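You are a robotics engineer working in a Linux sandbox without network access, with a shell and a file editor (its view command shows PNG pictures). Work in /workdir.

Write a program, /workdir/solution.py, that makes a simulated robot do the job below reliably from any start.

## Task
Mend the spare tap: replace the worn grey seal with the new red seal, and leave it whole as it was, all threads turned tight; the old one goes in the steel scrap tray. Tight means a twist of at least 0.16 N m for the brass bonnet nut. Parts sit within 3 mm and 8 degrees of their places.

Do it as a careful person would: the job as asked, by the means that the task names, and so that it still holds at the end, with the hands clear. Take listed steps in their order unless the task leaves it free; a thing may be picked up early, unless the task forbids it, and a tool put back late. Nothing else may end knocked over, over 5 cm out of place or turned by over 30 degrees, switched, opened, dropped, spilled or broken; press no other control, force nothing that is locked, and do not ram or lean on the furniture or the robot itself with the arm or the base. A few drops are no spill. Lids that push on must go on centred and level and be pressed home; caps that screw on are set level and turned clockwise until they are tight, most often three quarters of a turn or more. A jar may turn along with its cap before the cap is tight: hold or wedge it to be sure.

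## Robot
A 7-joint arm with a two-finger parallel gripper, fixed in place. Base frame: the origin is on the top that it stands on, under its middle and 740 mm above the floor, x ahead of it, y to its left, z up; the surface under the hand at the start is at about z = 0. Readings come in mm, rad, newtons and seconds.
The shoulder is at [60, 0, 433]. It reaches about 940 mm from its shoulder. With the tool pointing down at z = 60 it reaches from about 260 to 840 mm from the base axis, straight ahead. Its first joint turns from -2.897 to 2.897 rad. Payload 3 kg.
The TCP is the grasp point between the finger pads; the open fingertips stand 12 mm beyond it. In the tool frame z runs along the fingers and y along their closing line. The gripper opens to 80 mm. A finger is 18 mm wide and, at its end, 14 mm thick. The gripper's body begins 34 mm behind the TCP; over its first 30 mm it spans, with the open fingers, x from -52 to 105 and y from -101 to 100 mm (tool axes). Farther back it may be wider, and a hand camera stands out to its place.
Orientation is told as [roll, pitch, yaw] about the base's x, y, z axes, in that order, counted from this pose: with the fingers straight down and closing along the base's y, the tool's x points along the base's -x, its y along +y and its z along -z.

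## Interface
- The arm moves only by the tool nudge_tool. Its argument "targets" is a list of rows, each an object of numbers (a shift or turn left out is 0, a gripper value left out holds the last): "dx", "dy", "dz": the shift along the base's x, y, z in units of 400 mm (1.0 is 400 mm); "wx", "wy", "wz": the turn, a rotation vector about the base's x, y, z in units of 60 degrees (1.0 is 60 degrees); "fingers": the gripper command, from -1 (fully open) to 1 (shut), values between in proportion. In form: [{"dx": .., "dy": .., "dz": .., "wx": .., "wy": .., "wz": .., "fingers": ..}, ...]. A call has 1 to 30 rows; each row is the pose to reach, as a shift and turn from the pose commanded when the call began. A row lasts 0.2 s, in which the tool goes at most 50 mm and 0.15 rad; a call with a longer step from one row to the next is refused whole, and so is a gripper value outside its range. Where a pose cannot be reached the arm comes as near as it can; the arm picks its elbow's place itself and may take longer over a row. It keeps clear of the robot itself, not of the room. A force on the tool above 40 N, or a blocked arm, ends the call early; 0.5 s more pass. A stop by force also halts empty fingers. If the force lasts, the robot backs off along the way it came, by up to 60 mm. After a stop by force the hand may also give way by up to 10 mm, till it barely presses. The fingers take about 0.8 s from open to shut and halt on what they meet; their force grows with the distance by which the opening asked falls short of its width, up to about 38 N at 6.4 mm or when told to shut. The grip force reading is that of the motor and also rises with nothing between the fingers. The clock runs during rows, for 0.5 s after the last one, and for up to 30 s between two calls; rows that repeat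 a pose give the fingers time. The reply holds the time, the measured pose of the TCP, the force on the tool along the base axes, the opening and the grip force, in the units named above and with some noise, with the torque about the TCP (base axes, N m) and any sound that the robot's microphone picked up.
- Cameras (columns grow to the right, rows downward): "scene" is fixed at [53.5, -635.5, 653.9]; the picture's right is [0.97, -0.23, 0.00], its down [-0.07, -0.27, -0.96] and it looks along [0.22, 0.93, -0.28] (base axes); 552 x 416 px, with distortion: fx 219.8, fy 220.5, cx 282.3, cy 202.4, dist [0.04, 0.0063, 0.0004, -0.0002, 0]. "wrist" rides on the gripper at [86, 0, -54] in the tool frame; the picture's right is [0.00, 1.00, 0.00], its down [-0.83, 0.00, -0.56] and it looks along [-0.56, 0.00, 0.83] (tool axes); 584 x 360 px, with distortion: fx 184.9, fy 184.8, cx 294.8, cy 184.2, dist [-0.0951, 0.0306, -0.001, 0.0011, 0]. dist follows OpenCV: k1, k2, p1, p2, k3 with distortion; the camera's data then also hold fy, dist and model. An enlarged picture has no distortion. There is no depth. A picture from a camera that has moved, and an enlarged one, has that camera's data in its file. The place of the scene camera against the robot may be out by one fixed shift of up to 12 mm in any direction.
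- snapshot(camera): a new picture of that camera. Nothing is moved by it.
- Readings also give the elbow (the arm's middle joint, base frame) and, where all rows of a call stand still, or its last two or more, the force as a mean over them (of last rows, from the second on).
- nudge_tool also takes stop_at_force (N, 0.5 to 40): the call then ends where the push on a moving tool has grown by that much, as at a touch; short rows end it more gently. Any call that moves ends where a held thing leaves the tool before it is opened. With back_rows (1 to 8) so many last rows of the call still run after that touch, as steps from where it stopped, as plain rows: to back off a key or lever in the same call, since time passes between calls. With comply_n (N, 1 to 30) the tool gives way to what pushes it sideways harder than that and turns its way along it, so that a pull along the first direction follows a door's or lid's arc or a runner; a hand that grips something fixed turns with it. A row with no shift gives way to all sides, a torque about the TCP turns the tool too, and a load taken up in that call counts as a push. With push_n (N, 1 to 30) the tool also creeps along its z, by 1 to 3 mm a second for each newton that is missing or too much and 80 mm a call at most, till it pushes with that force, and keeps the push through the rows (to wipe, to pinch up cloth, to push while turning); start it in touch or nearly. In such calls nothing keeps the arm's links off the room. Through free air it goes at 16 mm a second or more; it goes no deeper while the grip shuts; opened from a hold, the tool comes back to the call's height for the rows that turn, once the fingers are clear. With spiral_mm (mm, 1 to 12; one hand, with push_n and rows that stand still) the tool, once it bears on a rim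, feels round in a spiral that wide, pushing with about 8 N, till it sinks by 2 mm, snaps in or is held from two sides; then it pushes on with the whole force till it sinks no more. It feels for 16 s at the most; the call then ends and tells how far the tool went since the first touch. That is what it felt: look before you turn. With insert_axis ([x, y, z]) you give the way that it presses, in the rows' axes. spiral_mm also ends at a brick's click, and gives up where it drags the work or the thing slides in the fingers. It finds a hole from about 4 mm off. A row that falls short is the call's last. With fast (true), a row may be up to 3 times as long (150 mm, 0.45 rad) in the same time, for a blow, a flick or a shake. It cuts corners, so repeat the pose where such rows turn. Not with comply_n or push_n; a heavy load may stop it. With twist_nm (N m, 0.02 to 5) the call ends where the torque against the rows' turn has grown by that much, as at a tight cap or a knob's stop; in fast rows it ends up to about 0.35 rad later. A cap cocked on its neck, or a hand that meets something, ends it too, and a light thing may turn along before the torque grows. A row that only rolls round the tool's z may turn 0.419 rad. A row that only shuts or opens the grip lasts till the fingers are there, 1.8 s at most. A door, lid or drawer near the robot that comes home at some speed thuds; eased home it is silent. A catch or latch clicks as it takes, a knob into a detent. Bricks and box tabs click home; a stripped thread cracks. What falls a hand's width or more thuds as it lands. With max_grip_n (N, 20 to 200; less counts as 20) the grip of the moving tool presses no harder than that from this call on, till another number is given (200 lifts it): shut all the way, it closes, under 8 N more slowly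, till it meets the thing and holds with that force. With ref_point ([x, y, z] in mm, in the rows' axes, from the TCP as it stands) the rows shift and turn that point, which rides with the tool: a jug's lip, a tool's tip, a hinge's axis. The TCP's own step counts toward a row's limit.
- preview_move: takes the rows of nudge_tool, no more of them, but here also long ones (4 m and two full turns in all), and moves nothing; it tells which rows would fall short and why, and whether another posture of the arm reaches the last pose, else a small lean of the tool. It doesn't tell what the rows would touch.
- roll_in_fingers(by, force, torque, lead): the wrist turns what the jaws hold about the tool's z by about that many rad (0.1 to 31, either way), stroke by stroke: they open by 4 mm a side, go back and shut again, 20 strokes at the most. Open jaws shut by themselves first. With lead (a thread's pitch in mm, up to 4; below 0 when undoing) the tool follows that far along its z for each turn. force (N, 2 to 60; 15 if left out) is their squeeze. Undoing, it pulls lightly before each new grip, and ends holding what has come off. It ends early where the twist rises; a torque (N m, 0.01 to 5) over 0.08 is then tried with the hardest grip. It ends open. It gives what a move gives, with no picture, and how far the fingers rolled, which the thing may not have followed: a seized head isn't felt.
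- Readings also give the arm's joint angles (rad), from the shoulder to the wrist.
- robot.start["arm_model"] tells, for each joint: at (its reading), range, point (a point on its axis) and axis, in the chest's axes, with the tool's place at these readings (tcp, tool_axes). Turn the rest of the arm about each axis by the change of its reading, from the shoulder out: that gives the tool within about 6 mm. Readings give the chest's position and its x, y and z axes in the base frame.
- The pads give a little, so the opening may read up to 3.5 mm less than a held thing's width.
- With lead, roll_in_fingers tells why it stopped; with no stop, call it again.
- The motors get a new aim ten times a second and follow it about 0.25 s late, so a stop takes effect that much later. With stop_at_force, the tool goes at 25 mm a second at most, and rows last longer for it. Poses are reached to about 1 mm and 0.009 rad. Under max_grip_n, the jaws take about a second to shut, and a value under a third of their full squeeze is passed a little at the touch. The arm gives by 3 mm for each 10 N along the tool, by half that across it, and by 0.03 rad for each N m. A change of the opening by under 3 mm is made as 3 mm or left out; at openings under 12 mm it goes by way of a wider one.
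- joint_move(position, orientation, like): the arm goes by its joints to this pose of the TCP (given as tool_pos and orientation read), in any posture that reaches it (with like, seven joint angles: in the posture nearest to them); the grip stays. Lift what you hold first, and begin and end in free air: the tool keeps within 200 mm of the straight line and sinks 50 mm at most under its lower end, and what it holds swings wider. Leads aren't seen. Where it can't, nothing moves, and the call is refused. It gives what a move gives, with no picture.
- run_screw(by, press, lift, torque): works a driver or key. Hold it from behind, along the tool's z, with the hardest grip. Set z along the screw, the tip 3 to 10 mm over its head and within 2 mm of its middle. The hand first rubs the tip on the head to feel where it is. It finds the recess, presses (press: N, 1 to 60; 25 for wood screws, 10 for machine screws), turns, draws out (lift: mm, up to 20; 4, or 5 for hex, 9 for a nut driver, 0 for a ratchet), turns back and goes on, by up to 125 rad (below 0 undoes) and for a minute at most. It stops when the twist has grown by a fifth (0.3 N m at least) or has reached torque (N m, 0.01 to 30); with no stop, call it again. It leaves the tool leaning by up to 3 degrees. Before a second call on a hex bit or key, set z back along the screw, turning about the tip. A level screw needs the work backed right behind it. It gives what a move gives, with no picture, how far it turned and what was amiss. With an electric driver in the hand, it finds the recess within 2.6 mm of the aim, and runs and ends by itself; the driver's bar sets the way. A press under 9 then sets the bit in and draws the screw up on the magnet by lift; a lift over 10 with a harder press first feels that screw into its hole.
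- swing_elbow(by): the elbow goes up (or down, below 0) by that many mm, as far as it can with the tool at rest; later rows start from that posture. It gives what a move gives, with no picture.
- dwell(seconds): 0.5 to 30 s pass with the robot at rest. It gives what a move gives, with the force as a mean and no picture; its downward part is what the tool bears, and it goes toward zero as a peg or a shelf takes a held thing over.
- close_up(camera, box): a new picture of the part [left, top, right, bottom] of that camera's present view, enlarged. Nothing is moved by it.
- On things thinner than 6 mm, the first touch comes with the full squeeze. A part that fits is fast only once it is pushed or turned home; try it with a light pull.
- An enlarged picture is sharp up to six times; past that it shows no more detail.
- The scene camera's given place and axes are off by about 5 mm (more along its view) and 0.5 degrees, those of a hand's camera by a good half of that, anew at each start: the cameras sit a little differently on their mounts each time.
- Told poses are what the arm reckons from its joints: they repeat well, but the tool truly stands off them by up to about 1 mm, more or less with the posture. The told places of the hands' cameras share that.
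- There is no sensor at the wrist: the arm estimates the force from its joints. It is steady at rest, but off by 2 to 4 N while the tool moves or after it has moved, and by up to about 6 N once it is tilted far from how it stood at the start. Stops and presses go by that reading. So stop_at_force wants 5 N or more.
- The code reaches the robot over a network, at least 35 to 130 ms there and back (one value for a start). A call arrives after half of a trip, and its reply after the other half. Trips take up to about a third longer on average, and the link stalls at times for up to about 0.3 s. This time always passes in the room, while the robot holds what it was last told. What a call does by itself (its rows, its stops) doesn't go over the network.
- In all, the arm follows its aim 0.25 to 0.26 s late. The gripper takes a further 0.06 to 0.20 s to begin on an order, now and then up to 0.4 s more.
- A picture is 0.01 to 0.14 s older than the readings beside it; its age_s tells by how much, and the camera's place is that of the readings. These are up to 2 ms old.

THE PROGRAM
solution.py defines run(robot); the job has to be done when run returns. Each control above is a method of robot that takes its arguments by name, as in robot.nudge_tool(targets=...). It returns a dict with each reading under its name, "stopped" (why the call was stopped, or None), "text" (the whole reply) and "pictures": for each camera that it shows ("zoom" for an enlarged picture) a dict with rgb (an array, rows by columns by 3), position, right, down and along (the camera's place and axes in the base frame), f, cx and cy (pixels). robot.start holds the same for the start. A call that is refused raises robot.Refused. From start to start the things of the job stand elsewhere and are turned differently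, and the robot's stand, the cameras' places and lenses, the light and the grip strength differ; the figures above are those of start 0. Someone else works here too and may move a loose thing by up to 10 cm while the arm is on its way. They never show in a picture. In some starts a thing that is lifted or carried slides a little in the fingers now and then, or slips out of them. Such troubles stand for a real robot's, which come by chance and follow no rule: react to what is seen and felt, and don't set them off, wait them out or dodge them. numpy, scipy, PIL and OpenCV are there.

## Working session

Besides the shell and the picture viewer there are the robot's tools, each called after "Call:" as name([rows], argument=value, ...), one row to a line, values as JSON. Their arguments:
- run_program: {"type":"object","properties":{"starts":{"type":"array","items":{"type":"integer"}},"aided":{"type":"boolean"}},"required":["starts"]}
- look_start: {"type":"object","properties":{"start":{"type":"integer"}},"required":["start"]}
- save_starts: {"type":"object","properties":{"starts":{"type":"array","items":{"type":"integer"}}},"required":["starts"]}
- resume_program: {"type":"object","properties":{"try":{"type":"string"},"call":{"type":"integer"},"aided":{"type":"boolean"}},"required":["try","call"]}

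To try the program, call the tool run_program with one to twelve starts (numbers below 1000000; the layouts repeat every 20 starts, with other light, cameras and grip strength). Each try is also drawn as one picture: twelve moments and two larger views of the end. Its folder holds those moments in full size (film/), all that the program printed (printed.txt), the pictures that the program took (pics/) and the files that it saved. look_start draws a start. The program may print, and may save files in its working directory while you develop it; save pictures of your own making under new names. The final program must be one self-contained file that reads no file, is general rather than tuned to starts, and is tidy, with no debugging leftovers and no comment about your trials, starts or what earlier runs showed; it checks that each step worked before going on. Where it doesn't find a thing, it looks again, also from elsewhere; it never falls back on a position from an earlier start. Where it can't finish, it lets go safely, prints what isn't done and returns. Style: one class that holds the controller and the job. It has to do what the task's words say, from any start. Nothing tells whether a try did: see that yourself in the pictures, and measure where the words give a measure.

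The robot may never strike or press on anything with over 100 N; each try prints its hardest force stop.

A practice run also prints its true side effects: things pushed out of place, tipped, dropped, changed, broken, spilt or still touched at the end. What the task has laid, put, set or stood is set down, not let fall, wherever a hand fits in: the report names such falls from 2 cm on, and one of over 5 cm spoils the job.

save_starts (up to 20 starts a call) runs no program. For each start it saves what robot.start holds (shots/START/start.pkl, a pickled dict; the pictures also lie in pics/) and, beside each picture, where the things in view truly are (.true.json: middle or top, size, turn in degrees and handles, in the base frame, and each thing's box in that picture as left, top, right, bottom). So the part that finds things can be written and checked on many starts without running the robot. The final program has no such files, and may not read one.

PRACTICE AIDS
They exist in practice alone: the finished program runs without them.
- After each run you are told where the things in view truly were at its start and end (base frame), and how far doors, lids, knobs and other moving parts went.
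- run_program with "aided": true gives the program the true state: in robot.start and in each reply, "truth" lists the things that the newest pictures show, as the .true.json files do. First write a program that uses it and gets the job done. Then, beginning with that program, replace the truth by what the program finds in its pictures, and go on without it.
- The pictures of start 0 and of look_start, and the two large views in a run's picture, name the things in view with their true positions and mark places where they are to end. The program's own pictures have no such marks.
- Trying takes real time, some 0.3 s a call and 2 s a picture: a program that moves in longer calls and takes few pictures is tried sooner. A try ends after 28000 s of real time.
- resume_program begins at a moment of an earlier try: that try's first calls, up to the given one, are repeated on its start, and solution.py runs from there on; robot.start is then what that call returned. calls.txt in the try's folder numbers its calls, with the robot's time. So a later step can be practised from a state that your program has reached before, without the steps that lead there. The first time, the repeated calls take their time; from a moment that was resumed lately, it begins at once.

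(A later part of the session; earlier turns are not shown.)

```bash
cd /workdir && ls . dev runs | head -120 && wc -l dev/main.py dev/debug.py && cat dev/mk.py && cat dev/debug.py
```

```text
.:
dev
p
pics
runs
shots
solution.py
start0

dev:
aided1.py
aided2.py
ba.py
build.sh
data.py
debug.py
dims.py
dims2.py
e1.py
e10.py
e2.py
e3.py
e4.py
e5.py
e6.py
e7.py
e8.py
e9.py
fit.py
fiterr.py
grid.py
lib.py
main.py
main_v1.py
mk.py
mk.sh
off.py
surv.pkl
surv.py
t1.py
t2.py
t3.py
x1.py
x2.py
x3.py

runs:
002_start0
003_start18
004_start0
005_start0
006_start0
007_start20
008_start20
009_start20
010_start40
011_start20
012_start20
013_start20
014_start1
014_start10
014_start2
015_start101
015_start102
015_start103
015_start104
016_start101
016_start102
017_start101
017_start102
018_start101
018_start102
019_start101
019_start102
019_start103
019_start104
019_start105
019_start106
020_start101
020_start103
020_start105
021_start102
021_start105
021_start106
022_start107
022_start108
022_start109
022_start110
022_start111
022_start112
023_start107
024_start107
025_start111
026_start111
027_start111
028_start108
029_start111
030_start111
031_start111
032_start111
033_start111
034_start111
035_start111
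036_start112
 1308 dev/main.py
   95 dev/debug.py
 1403 total
"""mk.py AIDED [xfile [run call|L<index>]] -> solution.py"""
import sys,pickle,os
a=sys.argv[1:]; state=b''
if len(a)>2:
    run='/workdir/runs/'+a[2]
    if a[3][0]=='L': state=pickle.dumps(pickle.load(open(run+'/log.pkl','rb'))[int(a[3][1:])]['state'])
    else: state=pickle.load(open(run+'/states.pkl','rb'))[int(a[3])]
t=open('/workdir/dev/main.py').read()+f'AIDED={a[0]}\nSTATE={state!r}\n'+open('/workdir/dev/debug.py').read()
if len(a)>1 and a[1]!='-': t+=open('/workdir/dev/'+a[1]).read()
open('/workdir/solution.py','w').write(t); compile(t,'s','exec'); print('built')


# ============================ development harness ============================
import sys, io, pickle, traceback, time as _time
TN = {"handle": "black tap handle", "shroud": "black shroud", "nut": "brass bonnet nut", "cartridge": "blue tap cartridge", "old seal": "worn grey seal", "new seal": "new red seal"}
def _r(x, n=1): return np.round(np.asarray(x, float), n).tolist()
class Logged(TapRepair):
    def __init__(s, robot):
        s.truth = {}; s.log = []; s.now = None; s.events = []; s.calls = 0; s.states = {}
        class Spy:
            def __getattr__(_, k):
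                if k == 'start' and STATE: return {**robot.start, 'pictures': first['pictures']}
                f = getattr(robot, k)
                if k in ('start', 'Refused'): return f
                def g(**a):
                    s.states[s.calls] = pickle.dumps(s.state()); s.calls += 1
                    r = f(**a); s.note(r); return r
                return g
        first = robot.snapshot(camera='wrist') if STATE else robot.start
        s.note(first)
        super().__init__(Spy())
        if STATE: vars(s).update({k: v for k, v in pickle.loads(STATE).items() if v is not None})
    def state(s):
        return {k: (dict((a, b.copy()) for a, b in v.items()) if k == 'places' else v) for k, v in vars(s).items() if k not in ('robot', 'log', 'now', 'events', 'calls', 'states', 'reply', 'hand', 'lens', 'truth', 'stopped', 'cur')}
    def stack(s):
        f = sys._getframe(2); o = []
        while f:
            n = f.f_code.co_name
            if n not in ('run', 'attempt', 'moved', 'nudge', 'read', '<genexpr>', '<module>', 'view', 'close_up', 'close_up_of', '<listcomp>', '<lambda>') and hasattr(TapRepair, n) and (not o or o[-1] != n): o.append(n)
            f = f.f_back
        return '/'.join(o[::-1])
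    def note(s, reply):
        if reply.get('truth') is not None and reply.get('pictures'):
            s.now = reply['truth']
            for t in reply['truth']: s.truth[t['name']] = t
        return reply
    def moved(s, reply, goal):
        r = reply
        extra = [l.split('; the commanded')[0][:150] for l in r['text'].split('\n') if l.split(':')[0] not in ('stops so far', 'time', 'tool_pos', 'orientation', 'wrist_force', 'torque', 'width', 'grip_force', 'joint angles', 'elbow', 'chest position', 'chest axes', "joints allow a turn about the tool's z of", 'mean force')]
        q = r['joint angles']
        print(f"#{s.calls} {r['time']:.0f}", s.stack(), r['tool_pos'], 'F', r['wrist_force'], 'w', r['width'], r['grip_force'], 'q', _r([q[2], q[4], q[6]], 2), *extra)
        super().moved(reply, goal)
    def view(s, picture, on_wrist=True):
        v = super().view(picture, on_wrist)
        q = {k: x for k, x in picture.items() if k != 'rgb'}; q['png'] = cv2.imencode('.png', picture['rgb'])[1]
        s.log.append(dict(tag=s.stack(), name=getattr(s, 'cur', None), pic=q, hand=s.hand.copy(), width=s.reply['width'], truth=s.now, q=s.reply['joint angles'], wrist=on_wrist,
                          call=s.calls, state=pickle.loads(pickle.dumps(s.state()))))
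        return v
    def true_pose(s, name, fresh=False):
        t = next((t for t in s.now or [] if t['name'] == TN[name]), None) if fresh else s.truth.get(TN[name])
        if t is None: return None, None
        yaw = np.radians(t['yaw'] + 90); c = np.array(t['centre'], float) - frame(yaw=yaw)[:3, :3] @ [{'handle': 31, 'cartridge': -2.3}.get(name, 0), 0, PARTS[name].height / 2]
        if name == 'handle' and t['tilt'] < 20: c[2] += 31 * np.sin(np.radians(t['tilt'])); c[:2] -= 12 * np.sin(np.radians(t['tilt'])) * np.array([np.cos(yaw), np.sin(yaw)])
        return frame(c, yaw), t
    def report(s, what, name, pose, match):
        T, t = s.true_pose(name, True); D = inv(s.hand) @ pose
        m = f"   {what} {name} match {match:.2f} at {_r(pose[:3, 3])} rel {_r(D[:3, 3])} rot {_r(np.degrees(Rotation.from_matrix(D[:3, :3]).as_euler('ZYX')[:2]))}"
        if T is not None: m += f" | err {_r(D[:3, 3] - (inv(s.hand) @ T)[:3, 3])} yaw {np.degrees(wrap(yaw_of(pose) - yaw_of(T))):.1f} truetilt {t['tilt']}"
        print(m); s.log[-1].setdefault('fits', []).append((name, pose, match))
    def fit(s, view, name, pose, freedom, *a, **k):
        p, m = super().fit(view, name, pose, freedom, *a, **k)
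        if not a and not k and len(freedom) < 6: s.report('fit', name, p, m)
        return p, m
    def calibrate(s, sightings):
        super().calibrate(sightings); T, t = s.true_pose('shroud')
        print('   cal', _r(s.mount[:3, 3], 1), 'tap', _r(s.tap[:2, 3]), round(np.degrees(yaw_of(s.tap)), 1), len(sightings), *([] if T is None else ['err', _r((inv(T) @ s.tap)[:2, 3]), round(np.degrees(wrap(yaw_of(s.tap) - yaw_of(T))), 1)]))
    def attempt(s, step, name):
        s.cur = name; print('=====', step.__name__, name); return super().attempt(step, name)
    def recover(s, name):
        print('EVENT', f"{s.reply['time']:.0f}", s.stack(), name, repr(sys.exc_info()[1])[12:60], 'hand', _r(s.hand[:3, 3], 0), 'w', s.reply['width'], '<-', traceback.extract_tb(sys.exc_info()[2])[1:][-6:] and '/'.join(f.name for f in traceback.extract_tb(sys.exc_info()[2])[1:] if f.name not in ('moved', 'nudge')))
        return super().recover(name)
    def survey(s):
        super().survey(); T = s.truth; o = ''
        if 'scrap' in T and 'new red seal' in T: o = f"tray err {_r(s.tray[:2, 3] - T['scrap']['top'][:2], 0)} seal err {_r(s.places['new seal'][:2, 3] - T['new red seal']['centre'][:2], 0)}"
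        print('   survey tray', _r(s.tray[:2, 3], 0), 'seal', _r(s.places['new seal'][:2, 3], 0), 'leaflet', None if s.leaflet is None else _r(s.leaflet[:2, 3], 0), _r(s.amounts, 2), o)
    def recognise(s, name, spot):
        p = super().recognise(name, spot); T, t = s.true_pose(name, True)
        s.log[-1]['spot'] = spot; s.log[-1]['name'] = name
        print('EVENT recognise', name, _r(spot, 0), round(s.amount, 2), None if p is None else (_r(apply(p, [0, 0, PARTS[name].height / 2]), 0), 'yaw', round(np.degrees(yaw_of(p))) - 90, 'tilt', round(np.degrees(tilt_of(p)))), t and (t['centre'], t['yaw'], t['tilt']))
        return p
Aided = Logged
X = None
def run(robot):
    out = sys.stdout; sys.stdout = buf = io.StringIO(); t0 = _time.process_time()
    j = (X or (Aided if AIDED else Logged))(robot)
    try: j.run()
    except Exception: print('CRASH', traceback.format_exc()[-700:])
    finally:
        try: j.snapshot()
        except Exception: pass
        sys.stdout = out; text = buf.getvalue(); open('trace.txt', 'w').write(text); pickle.dump(j.log, open('log.pkl', 'wb')); j.states[j.calls] = pickle.dumps(j.state()); pickle.dump(j.states, open('states.pkl', 'wb'))
        for l in text.split('\n'):
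            if l.startswith(('EVENT', 'Stopped', 'The tap')): print(l[:260].split('Not done')[0])
        if 'CRASH' in text: print(text[text.index('CRASH'):])
        print('cpu', round(_time.process_time() - t0))
```

```bash
cd /workdir && sed -n 1,480p dev/main.py
```

```text
"""Mend the spare tap: strip it, change the seal and build it up again.

Lengths are in mm and angles in rad. Poses are 4 x 4 frames in the base frame.
The hand's frame lies at the TCP, with z up the fingers, y along their closing
line and x pointing away from the wrist camera. A part's frame lies in the
middle of its underside, with x along the spout once the part is on the tap.
"""

from types import SimpleNamespace

import cv2
import numpy as np
from numpy.linalg import inv, norm
from scipy.ndimage import gaussian_filter1d
from scipy.optimize import least_squares
from scipy.spatial import ConvexHull
from scipy.spatial.transform import Rotation


def frame(position=(0, 0, 0), yaw=0.0, pitch=0.0):
    pose = np.eye(4)
    pose[:3, :3] = Rotation.from_euler("ZY", [yaw, pitch]).as_matrix()
    pose[:3, 3] = position
    return pose


def twisted(pose, shift=(0, 0, 0), turn=(0, 0, 0), pivot=None):
    """The pose turned by a rotation vector about a point, then shifted."""
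    pivot = pose[:3, 3] if pivot is None else pivot
    motion = np.eye(4)
    motion[:3, :3] = Rotation.from_rotvec(turn).as_matrix()
    motion[:3, 3] = shift + pivot - motion[:3, :3] @ pivot
    return motion @ pose


def raised(pose, height):
    return frame((0, 0, height)) @ pose


def backed(hand, z):
    """The hand drawn back along its fingers to a height."""
    return hand @ frame((0, 0, (z - hand[2, 3]) / hand[2, 2]))


def apply(pose, points):
    return np.asarray(points, float) @ pose[:3, :3].T + pose[:3, 3]


def turn_between(first, second):
    return Rotation.from_matrix(second[:3, :3] @ first[:3, :3].T).as_rotvec()


def yaw_of(pose):
    return np.arctan2(pose[1, 0] - pose[0, 1], pose[0, 0] + pose[1, 1])


def tilt_of(pose):
    return np.arccos(np.clip(pose[2, 2], -1, 1))


def wrap(angle):
    return (angle + np.pi) % (2 * np.pi) - np.pi


def circle(radius, z, count=48):
    angles = np.linspace(0, 2 * np.pi, count, endpoint=False)
    return np.c_[radius * np.cos(angles), radius * np.sin(angles), np.full(count, z)]


def lattice(xs, ys, zs):
    return np.stack(np.meshgrid(xs, ys, zs, indexing="ij"), -1).reshape(-1, 3).astype(float)


def solid(colour, points):
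    """A convex piece of one colour, given by its corners."""
    planes = np.unique(ConvexHull(points).equations.round(6), axis=0)
    return SimpleNamespace(colour=colour, points=np.asarray(points, float), planes=planes)


def lathed(colour, *profile):
    return solid(colour, np.vstack([circle(radius, z) for radius, z in profile]))


def block(colour, xs, ys, zs):
    return solid(colour, lattice(xs, ys, zs))


def part(seat, rest, grasp, waist, press, pieces, keyed=False, opening=None, squeeze=0):
    """seat, rest: heights of its underside on the tap when home and when only set on.

    grasp, waist: where along its axis it is gripped when it stands and when it has toppled.
    press: the force that puts it home. squeeze: the opening asked for in the grip.
    """
    radius, corners = pieces[0].points[:, 0].max(), np.vstack([piece.points for piece in pieces])
    return SimpleNamespace(
        seat=seat, rest=rest, grasp=grasp, waist=waist, press=press, pieces=pieces, keyed=keyed, squeeze=squeeze,
        radius=radius, opening=opening or 2 * radius + 22, corners=corners, height=corners[:, 2].max())


SEAL_PROFILE = (13.5, 0), (13.9, 0.4), (13.9, 8.4), (13.5, 8.8)
PARTS = {
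    "handle": part(153, 153, 14, 3, 22, [
        lathed("black", (17.8, 0), (17.8, 21.5), (17.1, 23.1), (15.6, 23.7)),
        block("black", (10, 80.2), (-6.1, 6.1), (16.5, 21.7))], keyed=True),
    "shroud": part(67, 68, 70, 55, 30, [lathed("black", (26.3, 0), (26.3, 75.4), (24.7, 79.2), (19, 82.1))]),
    "nut": part(79, 85, 56, 44, 0, [
        lathed("brass", (21.8, 0), (21.8, 62), (21.1, 62.8)),
        lathed("brass", (22.5, 30), (22.5, 57))]),
    "cartridge": part(101, 102, 34, 28, 27, [
        lathed("blue", (13.8, 0), (13.8, 34.9), (12.7, 35.9)),
        lathed("blue", (8.3, 35), (8.3, 39.8)),
        block("brass", (-4.3, 4.3), (-4.3, 4.3), (39.8, 65.2)),
        block("white", (-17.4, -13), (-2.2, 2.2), (1, 22.7))], keyed=True),
    "old seal": part(92, 108, 13, 4, 0, [lathed("grey", *SEAL_PROFILE)], opening=36),
    "new seal": part(92, 108, 13, 4, 0, [lathed("red", *SEAL_PROFILE)], opening=37, squeeze=24.5),
}
TAP_BODY = [
    lathed("black", (26.5, 22), (26.5, 67)),
    solid("black", [(x, y, z + dz) for x, z in ((20, 48), (132, 116)) for y in (-10, 10)
                    for dz in (-12, 12)]),
    lathed("brass", (22.5, 67), (22.5, 79)),
    lathed("brass", (18.5, 79), (18.5, 92)),
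    lathed("brass", (5.5, 92), (5.5, 111)),
    block("brass", (-18, -14.3), (-5, 5), (92, 110)),
]
WOODEN_BLOCK = solid("brass", apply(frame(yaw=-0.35), lattice((-68, 68), (-36, 36), (0, 22))))
LEAFLET = solid("white", [(x, y, z) for x in (-215, 215) for y, z in ((0, 0), (96, 265), (193, 0))])
TRAY = block("grey", (-55, 55), (-45, 45), (0, 22))
STAND = [block("black", (-200, 150), (-130, 210), (0, 100)), block("white", (-60, 160), (-100, 100), (100, 480))]
DOTS = np.array([[-5, -5, 177.5], [-5, 5, 177.5]])
FINGERTIP = 12.5
HAND_CORNERS = np.array([[-10, 0, -FINGERTIP], [10, 0, -FINGERTIP], [-107, 0, 34], [54, 0, 34]])
GRID = 3
LOOKOUT = 350
TIGHT = 0.4
SHOULDER = np.array([60.0, 0.0, 433.0])
WRIST_MIDDLE = -0.785


class TapRepair:
    """The controller and the job.

    A LookupError means that a part is not where it was thought to be, and leads
    to a search and another attempt. A RuntimeError ends the job.
    """

    def __init__(self, robot):
        self.robot = robot
        self.read(robot.start)
        self.aim = self.hand.copy()
        self.lens = self.view(robot.start["pictures"]["wrist"], on_wrist=False)
        self.mount = inv(self.hand) @ self.lens.camera
        self.tap = self.tray = self.leaflet = self.table = self.heading = self.keyed_heading = None
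        self.places = {}
        self.held = self.grip = None
        self.nut_undone = False

    # ------------------------------------------------------------------ moving

    def read(self, reply):
        self.reply = reply
        self.stopped = reply.get("stopped") or ""
        self.hand = np.eye(4)
        self.hand[:3, :3] = Rotation.from_euler("xyz", reply["orientation"]).as_matrix()
        self.hand[:3, 3] = reply["tool_pos"]
        return reply

    def moved(self, reply, goal):
        """Takes in the reply to a move and keeps track of the commanded pose."""
        self.read(reply)
        self.aim = self.hand.copy()
        if goal is not None and not self.stopped:
            kept = abs(goal[:3, 3] - self.hand[:3, 3]) < 1.3
            self.aim[:3, 3] = np.where(kept, goal[:3, 3], self.hand[:3, 3])
            if norm(turn_between(goal, self.hand)) < 0.02:
                self.aim[:3, :3] = goal[:3, :3]
        if self.held and ("left the tool" in self.stopped
                          or reply["width"] < 2 * PARTS[self.held].radius - 9):
            raise LookupError(f"the {self.held} slipped")

    def nudge(self, poses, opening=None, **options):
        rows = []
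        for pose in poses:
            step = np.r_[(pose[:3, 3] - self.aim[:3, 3]) / 400, turn_between(self.aim, pose) * 3 / np.pi]
            rows.append(dict(zip(("dx", "dy", "dz", "wx", "wy", "wz"), step.tolist())))
            if opening is not None:
                rows[-1]["fingers"] = float(np.clip(1 - opening / 40, -1, 1))
        self.moved(self.robot.nudge_tool(targets=rows, **options), poses[-1])

    def slide(self, goal, step=30, turn=None, **options):
        """Goes straight to a pose; False if something stopped the hand on the way."""
        shift = goal[:3, 3] - self.aim[:3, 3]
        turn = turn_between(self.aim, goal) if turn is None else turn
        count = int(max(norm(shift) / step, norm(turn) / 0.1)) + 1
        poses = [twisted(self.aim, shift * k / count, turn * k / count) for k in range(1, count + 1)]
        for first in range(0, count, 25):
            self.nudge(poses[first:first + 25], **options)
            if self.stopped or norm(self.hand[:3, 3] - poses[first:first + 25][-1][:3, 3]) > 15:
                return False
        return True

    def go(self, goal, **options):
        """Goes straight to a pose through free air."""
        for _ in range(2):
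            if not self.slide(goal, **options):
                raise RuntimeError("the hand was held up on its way")
            if norm(self.aim[:3, 3] - goal[:3, 3]) < 0.1:
                return

    def rise(self, height):
        self.go(raised(self.aim, height), step=15)

    def fingers(self, opening):
        self.nudge([self.aim], opening)

    def lower(self, goal, beyond=3.0):
        """Comes down on a pose at which contact is expected, and stops at the touch."""
        if self.aim[2, 3] > goal[2, 3] + 3 and not self.slide(raised(goal, 2.5), step=2.5, stop_at_force=8):
            return
        self.slide(raised(goal, -beyond), step=0.6, stop_at_force=6)

    def push(self, home, least):
        """Presses down in small steps, giving way sideways, till the hand stands at this height with this force."""
        for _ in range(45):
            height, force = self.hand[2, 3], np.array(self.reply["wrist_force"])
            step = np.r_[0.1 * (force[:2] - np.clip(force[:2], -1, 1)), -1.0 if height < home + 4 else -2.0]
            self.nudge([twisted(self.aim, step * k / 4) for k in range(1, 5)])
            height, force = self.hand[2, 3], self.reply["wrist_force"][2]
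            if self.stopped or force > 34 or "snap" in self.reply["text"] or height < home - 4 or (
                    height < home + 2 and force > least):
                break
        return self.hand[2, 3] < home + 2

    def ease_off(self):
        """Takes the load off the hand."""
        for _ in range(8):
            load = self.reply["wrist_force"][2]
            if load < 4 and not self.stopped:
                return
            self.nudge([raised(self.aim, max(0.3 * load, 1) * k / 6) for k in range(1, 7)])

    def roll(self, by, **options):
        self.moved(self.robot.roll_in_fingers(by=by, lead=float(np.copysign(2, by)), force=30, **options), None)
        return self.stopped

    def turn_back(self):
        """Brings the hand over the tap back to its working heading, the way round that the wrist can go."""
        goal = self.upright([*self.tap[:2, 3], self.hand[2, 3]], self.heading)
        way = self.reply["joint angles"][6] - self.posture(goal)[6]
        way += wrap(self.heading - yaw_of(self.aim) - way)
        self.slide(goal, turn=np.array([0, 0, way]))
        self.go(goal)

    @staticmethod
    def bearing(position):
        """Azimuth and distance from the arm's first axis."""
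        x, y = np.asarray(position)[:2] - SHOULDER[:2]
        return np.arctan2(y, x), np.hypot(x, y)

    def wrist_swing(self, position, heading):
        """How far the last joint stands from the middle of its range."""
        return wrap(self.bearing(position)[0] - heading - WRIST_MIDDLE)

    def posture(self, hand):
        """Joint angles for a pose with the whole arm in one upright plane, or None."""
        upper_arm, forearm, hand_length, hand_offset = 326.6, 392.8, 207.0, 88.0
        azimuth, distance = self.bearing(hand[:3, 3])
        lean = np.arctan2(hand[0, 2] * np.cos(azimuth) + hand[1, 2] * np.sin(azimuth), hand[2, 2])
        out = distance + hand_length * np.sin(lean) - hand_offset * np.cos(lean)
        up = hand[2, 3] - SHOULDER[2] + hand_length * np.cos(lean) + hand_offset * np.sin(lean)
        span = np.hypot(out, up)
        if not 225 < span < 708:
            return None
        elbow = np.pi + 0.467 - np.arccos((upper_arm**2 + forearm**2 - span**2) / (2 * upper_arm * forearm))
        shoulder = np.arctan2(out, up) - 0.255 - np.arccos(
            (upper_arm**2 + span**2 - forearm**2) / (2 * upper_arm * span))
        wrist = np.pi - shoulder - elbow + lean
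        if wrist < -0.52 or abs(shoulder) > 1.68:
            return None
        swing = self.wrist_swing(hand[:3, 3], yaw_of(hand))
        return [azimuth, shoulder, 0.0, elbow, 0.0, wrist, WRIST_MIDDLE + swing]

    def upright(self, position, heading):
        """The pose nearest to fingers down that the arm can take at a place."""
        azimuth = self.bearing(position)[0]
        across = np.array([-np.sin(azimuth), np.cos(azimuth), 0])
        for lean in sorted(np.arange(-8, 15) * 0.05, key=abs):
            hand = twisted(frame(position, heading), turn=across * lean)
            if self.posture(hand):
                return hand
        raise RuntimeError("a place is out of the arm's reach")

    def jump(self, goal):
        """Goes to a nearby pose by the joints, which keeps the elbow up."""
        angles = Rotation.from_matrix(goal[:3, :3]).as_euler("xyz")
        try:
            self.moved(self.robot.joint_move(
                position=goal[:3, 3].tolist(), orientation=angles.tolist(),
                like=[float(angle) for angle in self.posture(goal)]), goal)
        except self.robot.Refused:
            self.moved(self.robot.swing_elbow(by=300), None)
            way = self.reply["joint angles"][6] - self.posture(goal)[6]
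            way += wrap(yaw_of(goal) - yaw_of(self.aim) - way)
            self.slide(goal, turn=np.array([0, 0, way]))
            self.go(goal)
        if self.stopped:
            raise RuntimeError("the arm was held up on its way")

    def travel(self, goal, opening=None):
        """Goes up as far as needed, across and down to a pose in free air."""
        swivel = abs(self.reply["joint angles"][2])
        if swivel > 0.3:
            self.go(backed(self.aim, self.aim[2, 3] + min(40 * swivel**2, 55)), step=15)
            self.jump(self.upright(self.aim[:3, 3], yaw_of(self.aim)))
        legs = int(norm(goal[:2, 3] - self.aim[:2, 3]) / 160) + 1
        obstacles, width = self.obstacles(), max(self.reply["width"], opening or 0)
        lowest = max(self.aim[2, 3], goal[2, 3])
        for z in np.arange(lowest, max(lowest + 1, 400), 8):
            start, end = backed(self.aim, z), backed(goal, z)
            ends = [[*self.bearing(pose[:3, 3]), self.wrist_swing(pose[:3, 3], yaw_of(pose))] for pose in (start, end)]
            path = [self.upright([SHOULDER[0] + distance * np.cos(azimuth), distance * np.sin(azimuth), z],
                                 azimuth - swing - WRIST_MIDDLE)
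                    for azimuth, distance, swing in np.linspace(*ends, 16 * legs + 1)]
            if all(self.clearance(obstacles, pose, width, self.held) > 11 for pose in path):
                break
        if z > self.aim[2, 3] + 1:
            self.go(start, step=12 if self.held else 30)
        for pose in path[16::16]:
            self.jump(pose)
        if not np.allclose(self.aim, end, atol=0.02):
            self.go(end)
        if opening is not None or z > goal[2, 3] + 0.1:
            self.go(goal, step=20, opening=opening)

    # ----------------------------------------------------------- keeping clear

    def on_tap(self, name):
        place = self.places.get(name)
        return place is not None and place[2, 3] > 50 and norm(place[:2, 3] - self.tap[:2, 3]) < 15

    def stands(self, name):
        return tilt_of(self.places[name]) < 0.25

    def obstacles(self, without=()):
        """Points on the tops of all that stands on the table."""
        points = [lattice(np.linspace(-200, 150, 24), np.linspace(-130, 210, 24), [100]),
                  circle(95, 480) + [SHOULDER[0], 0, 0]]
        if self.tap is not None:
            spout = np.linspace([30, 0, 68], [135, 0, 128], 10)
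            points += [apply(self.tap, np.vstack([
                circle(27, 79, 16), circle(16, 111, 12), spout + [0, 10, 0], spout - [0, 10, 0],
                apply(frame(yaw=-0.35), lattice(np.linspace(-68, 68, 12), np.linspace(-36, 36, 7), [22]))]))]
        if self.leaflet is not None:
            heights = np.linspace(0, 265, 16)
            points += [apply(self.leaflet, lattice(np.linspace(-215, 215, 30), [depth], [height]))
                       for height in heights for depth in (height * 0.364, 193 - height * 0.364)]
        if self.tray is not None and "tray" not in without:
            points += [apply(self.tray, lattice(np.linspace(-55, 55, 10), np.linspace(-45, 45, 8), [22]))]
        for name, place in self.places.items():
            if name not in without:
                for piece in PARTS[name].pieces:
                    corners = piece.points[::4] if len(piece.points) > 8 else piece.points
                    middle = piece.points.mean(0)
                    points += [apply(place, corners), apply(place, (corners + middle) / 2)]
        return np.vstack(points)

    def clearance(self, obstacles, hand, width, carried=None):
        """Distance between the hand, with what it carries, and the obstacles."""
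        x, y, z = apply(inv(hand), obstacles).T
        boxes = [(-10, 10, width / 2 + 15, -FINGERTIP), (-14, 14, width / 2 + 28, 8),
                 (-14, 14, width / 2 + 50, 20), (-36, 36, 102, 34), (-107, 54, 26, 34)]
        if carried:
            grip = self.grip if carried == self.held else frame((0, 0, -PARTS[carried].grasp))
            corners = apply(grip, PARTS[carried].corners)
            boxes.append((corners[:, 0].min(), corners[:, 0].max(), abs(corners[:, 1]).max(), corners[:, 2].min()))
        nearest = np.inf
        for back, front, side, bottom in boxes:
            gaps = np.array([np.maximum(back - x, x - front), abs(y) - side, bottom - z])
            nearest = min(nearest, (norm(np.maximum(gaps, 0), axis=0) + np.minimum(gaps.max(0), 0)).min())
        return nearest

    def hands(self, position, headings, pitches=((0, 0),)):
        """The poses that the wrist allows at a place, each with its cost; headings and pitches come with theirs."""
        for heading, cost in headings:
            swing = abs(self.wrist_swing(position, heading))
            if swing < 2.72:
                hand = self.upright(position, heading)
                for pitch, extra in pitches:
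                    yield cost + extra + 8 * max(0, swing - 1.8), hand @ frame(pitch=pitch)

    def roomiest(self, hands, width, without=(), carried=None):
        """Cost, clearance and pose of the best among poses of the hand."""
        obstacles, best = self.obstacles(without), (np.inf, -np.inf, None)
        for cost, hand in sorted(hands, key=lambda entry: entry[0]):
            if cost - 30 > best[0]:
                break
            room = self.clearance(obstacles, hand, width, carried)
            cost += 200 * (room < 3) - min(room, 30)
            if cost < best[0]:
                best = cost, room, hand
        return best

    def free_spots(self):
        """Places on the bare table near the tap and out of the way, each with its cost."""
        spots = apply(self.tap, np.vstack([circle(radius, 0, 36) for radius in range(115, 300, 25)]))
        for spot, margin in zip(spots, self.table_margin(spots)):
            distance = self.bearing(spot)[1]
            if 330 < distance < 690 and margin > 70:
                cost = 0.3 * norm(spot - self.tap[:3, 3]) + 0.5 * max(0, 380 - distance) + max(0, 220 - margin)
                cost += max(0, 150 - norm(spot - self.tray[:3, 3]))
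                cost += sum(max(0, (160 if other == "new seal" else 120) - norm(spot - place[:3, 3]))
                            for other, place in self.places.items() if not self.on_tap(other))
                yield cost / 6, spot

    def viewpoint(self, spot):
        """A low pose of the hand from which the camera sees a place on the table, with the tap behind it."""
        towards = np.arctan2(*(self.tap[:2, 3] - spot[:2])[::-1])
        azimuth, distance = self.bearing(spot)
        over = SHOULDER[:2] + np.clip(distance, 290, 740) * np.array([np.cos(azimuth), np.sin(azimuth)])
        headings = [(towards + turn, 5 * abs(turn)) for turn in np.arange(-3, 3.1, 0.5)]
        hands = [(cost + z / 3, hand) for z in (140, 190, 240, 300) for cost, hand in self.hands([*over, z], headings)]
        return self.roomiest(hands, 80, carried=self.held)[2]

    # ------------------------------------------------------------------ seeing

    def view(self, picture, on_wrist=True):
        """A picture with its camera, whose frame has x to the right, y down and z along the view."""
        camera = frame(picture["position"])
        camera[:3, :3] = np.transpose([picture["right"], picture["down"], picture["along"]])
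        return SimpleNamespace(
            rgb=picture["rgb"], camera=self.hand @ self.mount if on_wrist else camera, hand=self.hand,
            focal=np.array([picture["f"], picture.get("fy", picture["f"])], float),
            middle=np.array([picture["cx"], picture["cy"]], float),
            distortion=picture.get("dist"), width=self.reply["width"], maps={})

    @staticmethod
    def moved_to(view, camera):
        return SimpleNamespace(**{**vars(view), "camera": camera})

    def snapshot(self, camera="wrist"):
        return self.view(self.robot.snapshot(camera=camera)["pictures"][camera], camera == "wrist")

    def close_up(self, points):
        """An enlarged picture from the wrist that takes in these points."""
        size = np.array(self.lens.rgb.shape[1::-1], float)
        pixels = self.project(self.moved_to(self.lens, self.hand @ self.mount), points)
        low, high = np.clip([pixels.min(0), pixels.max(0)], 0, size)
        span = size * np.clip(((high - low) / size).max(), 1 / 6, 1)
        corner = np.clip((low + high - span) / 2, 0, size - span)
        reply = self.robot.close_up(camera="wrist", box=[int(v) for v in (*corner, *(corner + span))])
        return self.view(reply["pictures"]["zoom"])

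    @staticmethod
    def scale_at(view, point):
        """Pixels per mm at a point."""
        return view.focal[0] / max(apply(inv(view.camera), point)[2], 20)

    @staticmethod
    def project(view, points):
        local = (np.asarray(points, float) - view.camera[:3, 3]) @ view.camera[:3, :3]
        depth = np.maximum(local[..., 2], 1.0)
        x, y = local[..., 0] / depth, local[..., 1] / depth
        if view.distortion is not None:
            k1, k2, p1, p2, k3 = view.distortion
            square = np.minimum(x * x + y * y, 9)
            radial = 1 + square * (k1 + square * (k2 + square * k3))
            x, y = (x * radial + 2 * p1 * x * y + p2 * (square + 2 * x * x),
                    y * radial + 2 * p2 * x * y + p1 * (square + 2 * y * y))
        return np.stack([x, y], -1) * view.focal + view.middle

    @staticmethod
    def sample(image, pixels, outside=None):
        pixels = pixels.astype(np.float32)
        border = cv2.BORDER_REPLICATE if outside is None else cv2.BORDER_CONSTANT
        return cv2.remap(image, pixels[..., 0], pixels[..., 1], cv2.INTER_LINEAR,
                         borderMode=border, borderValue=(outside or 0,) * 4)

    @staticmethod
    def likeness(view, colour):
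        """A map that is high where the picture has this colour."""
```

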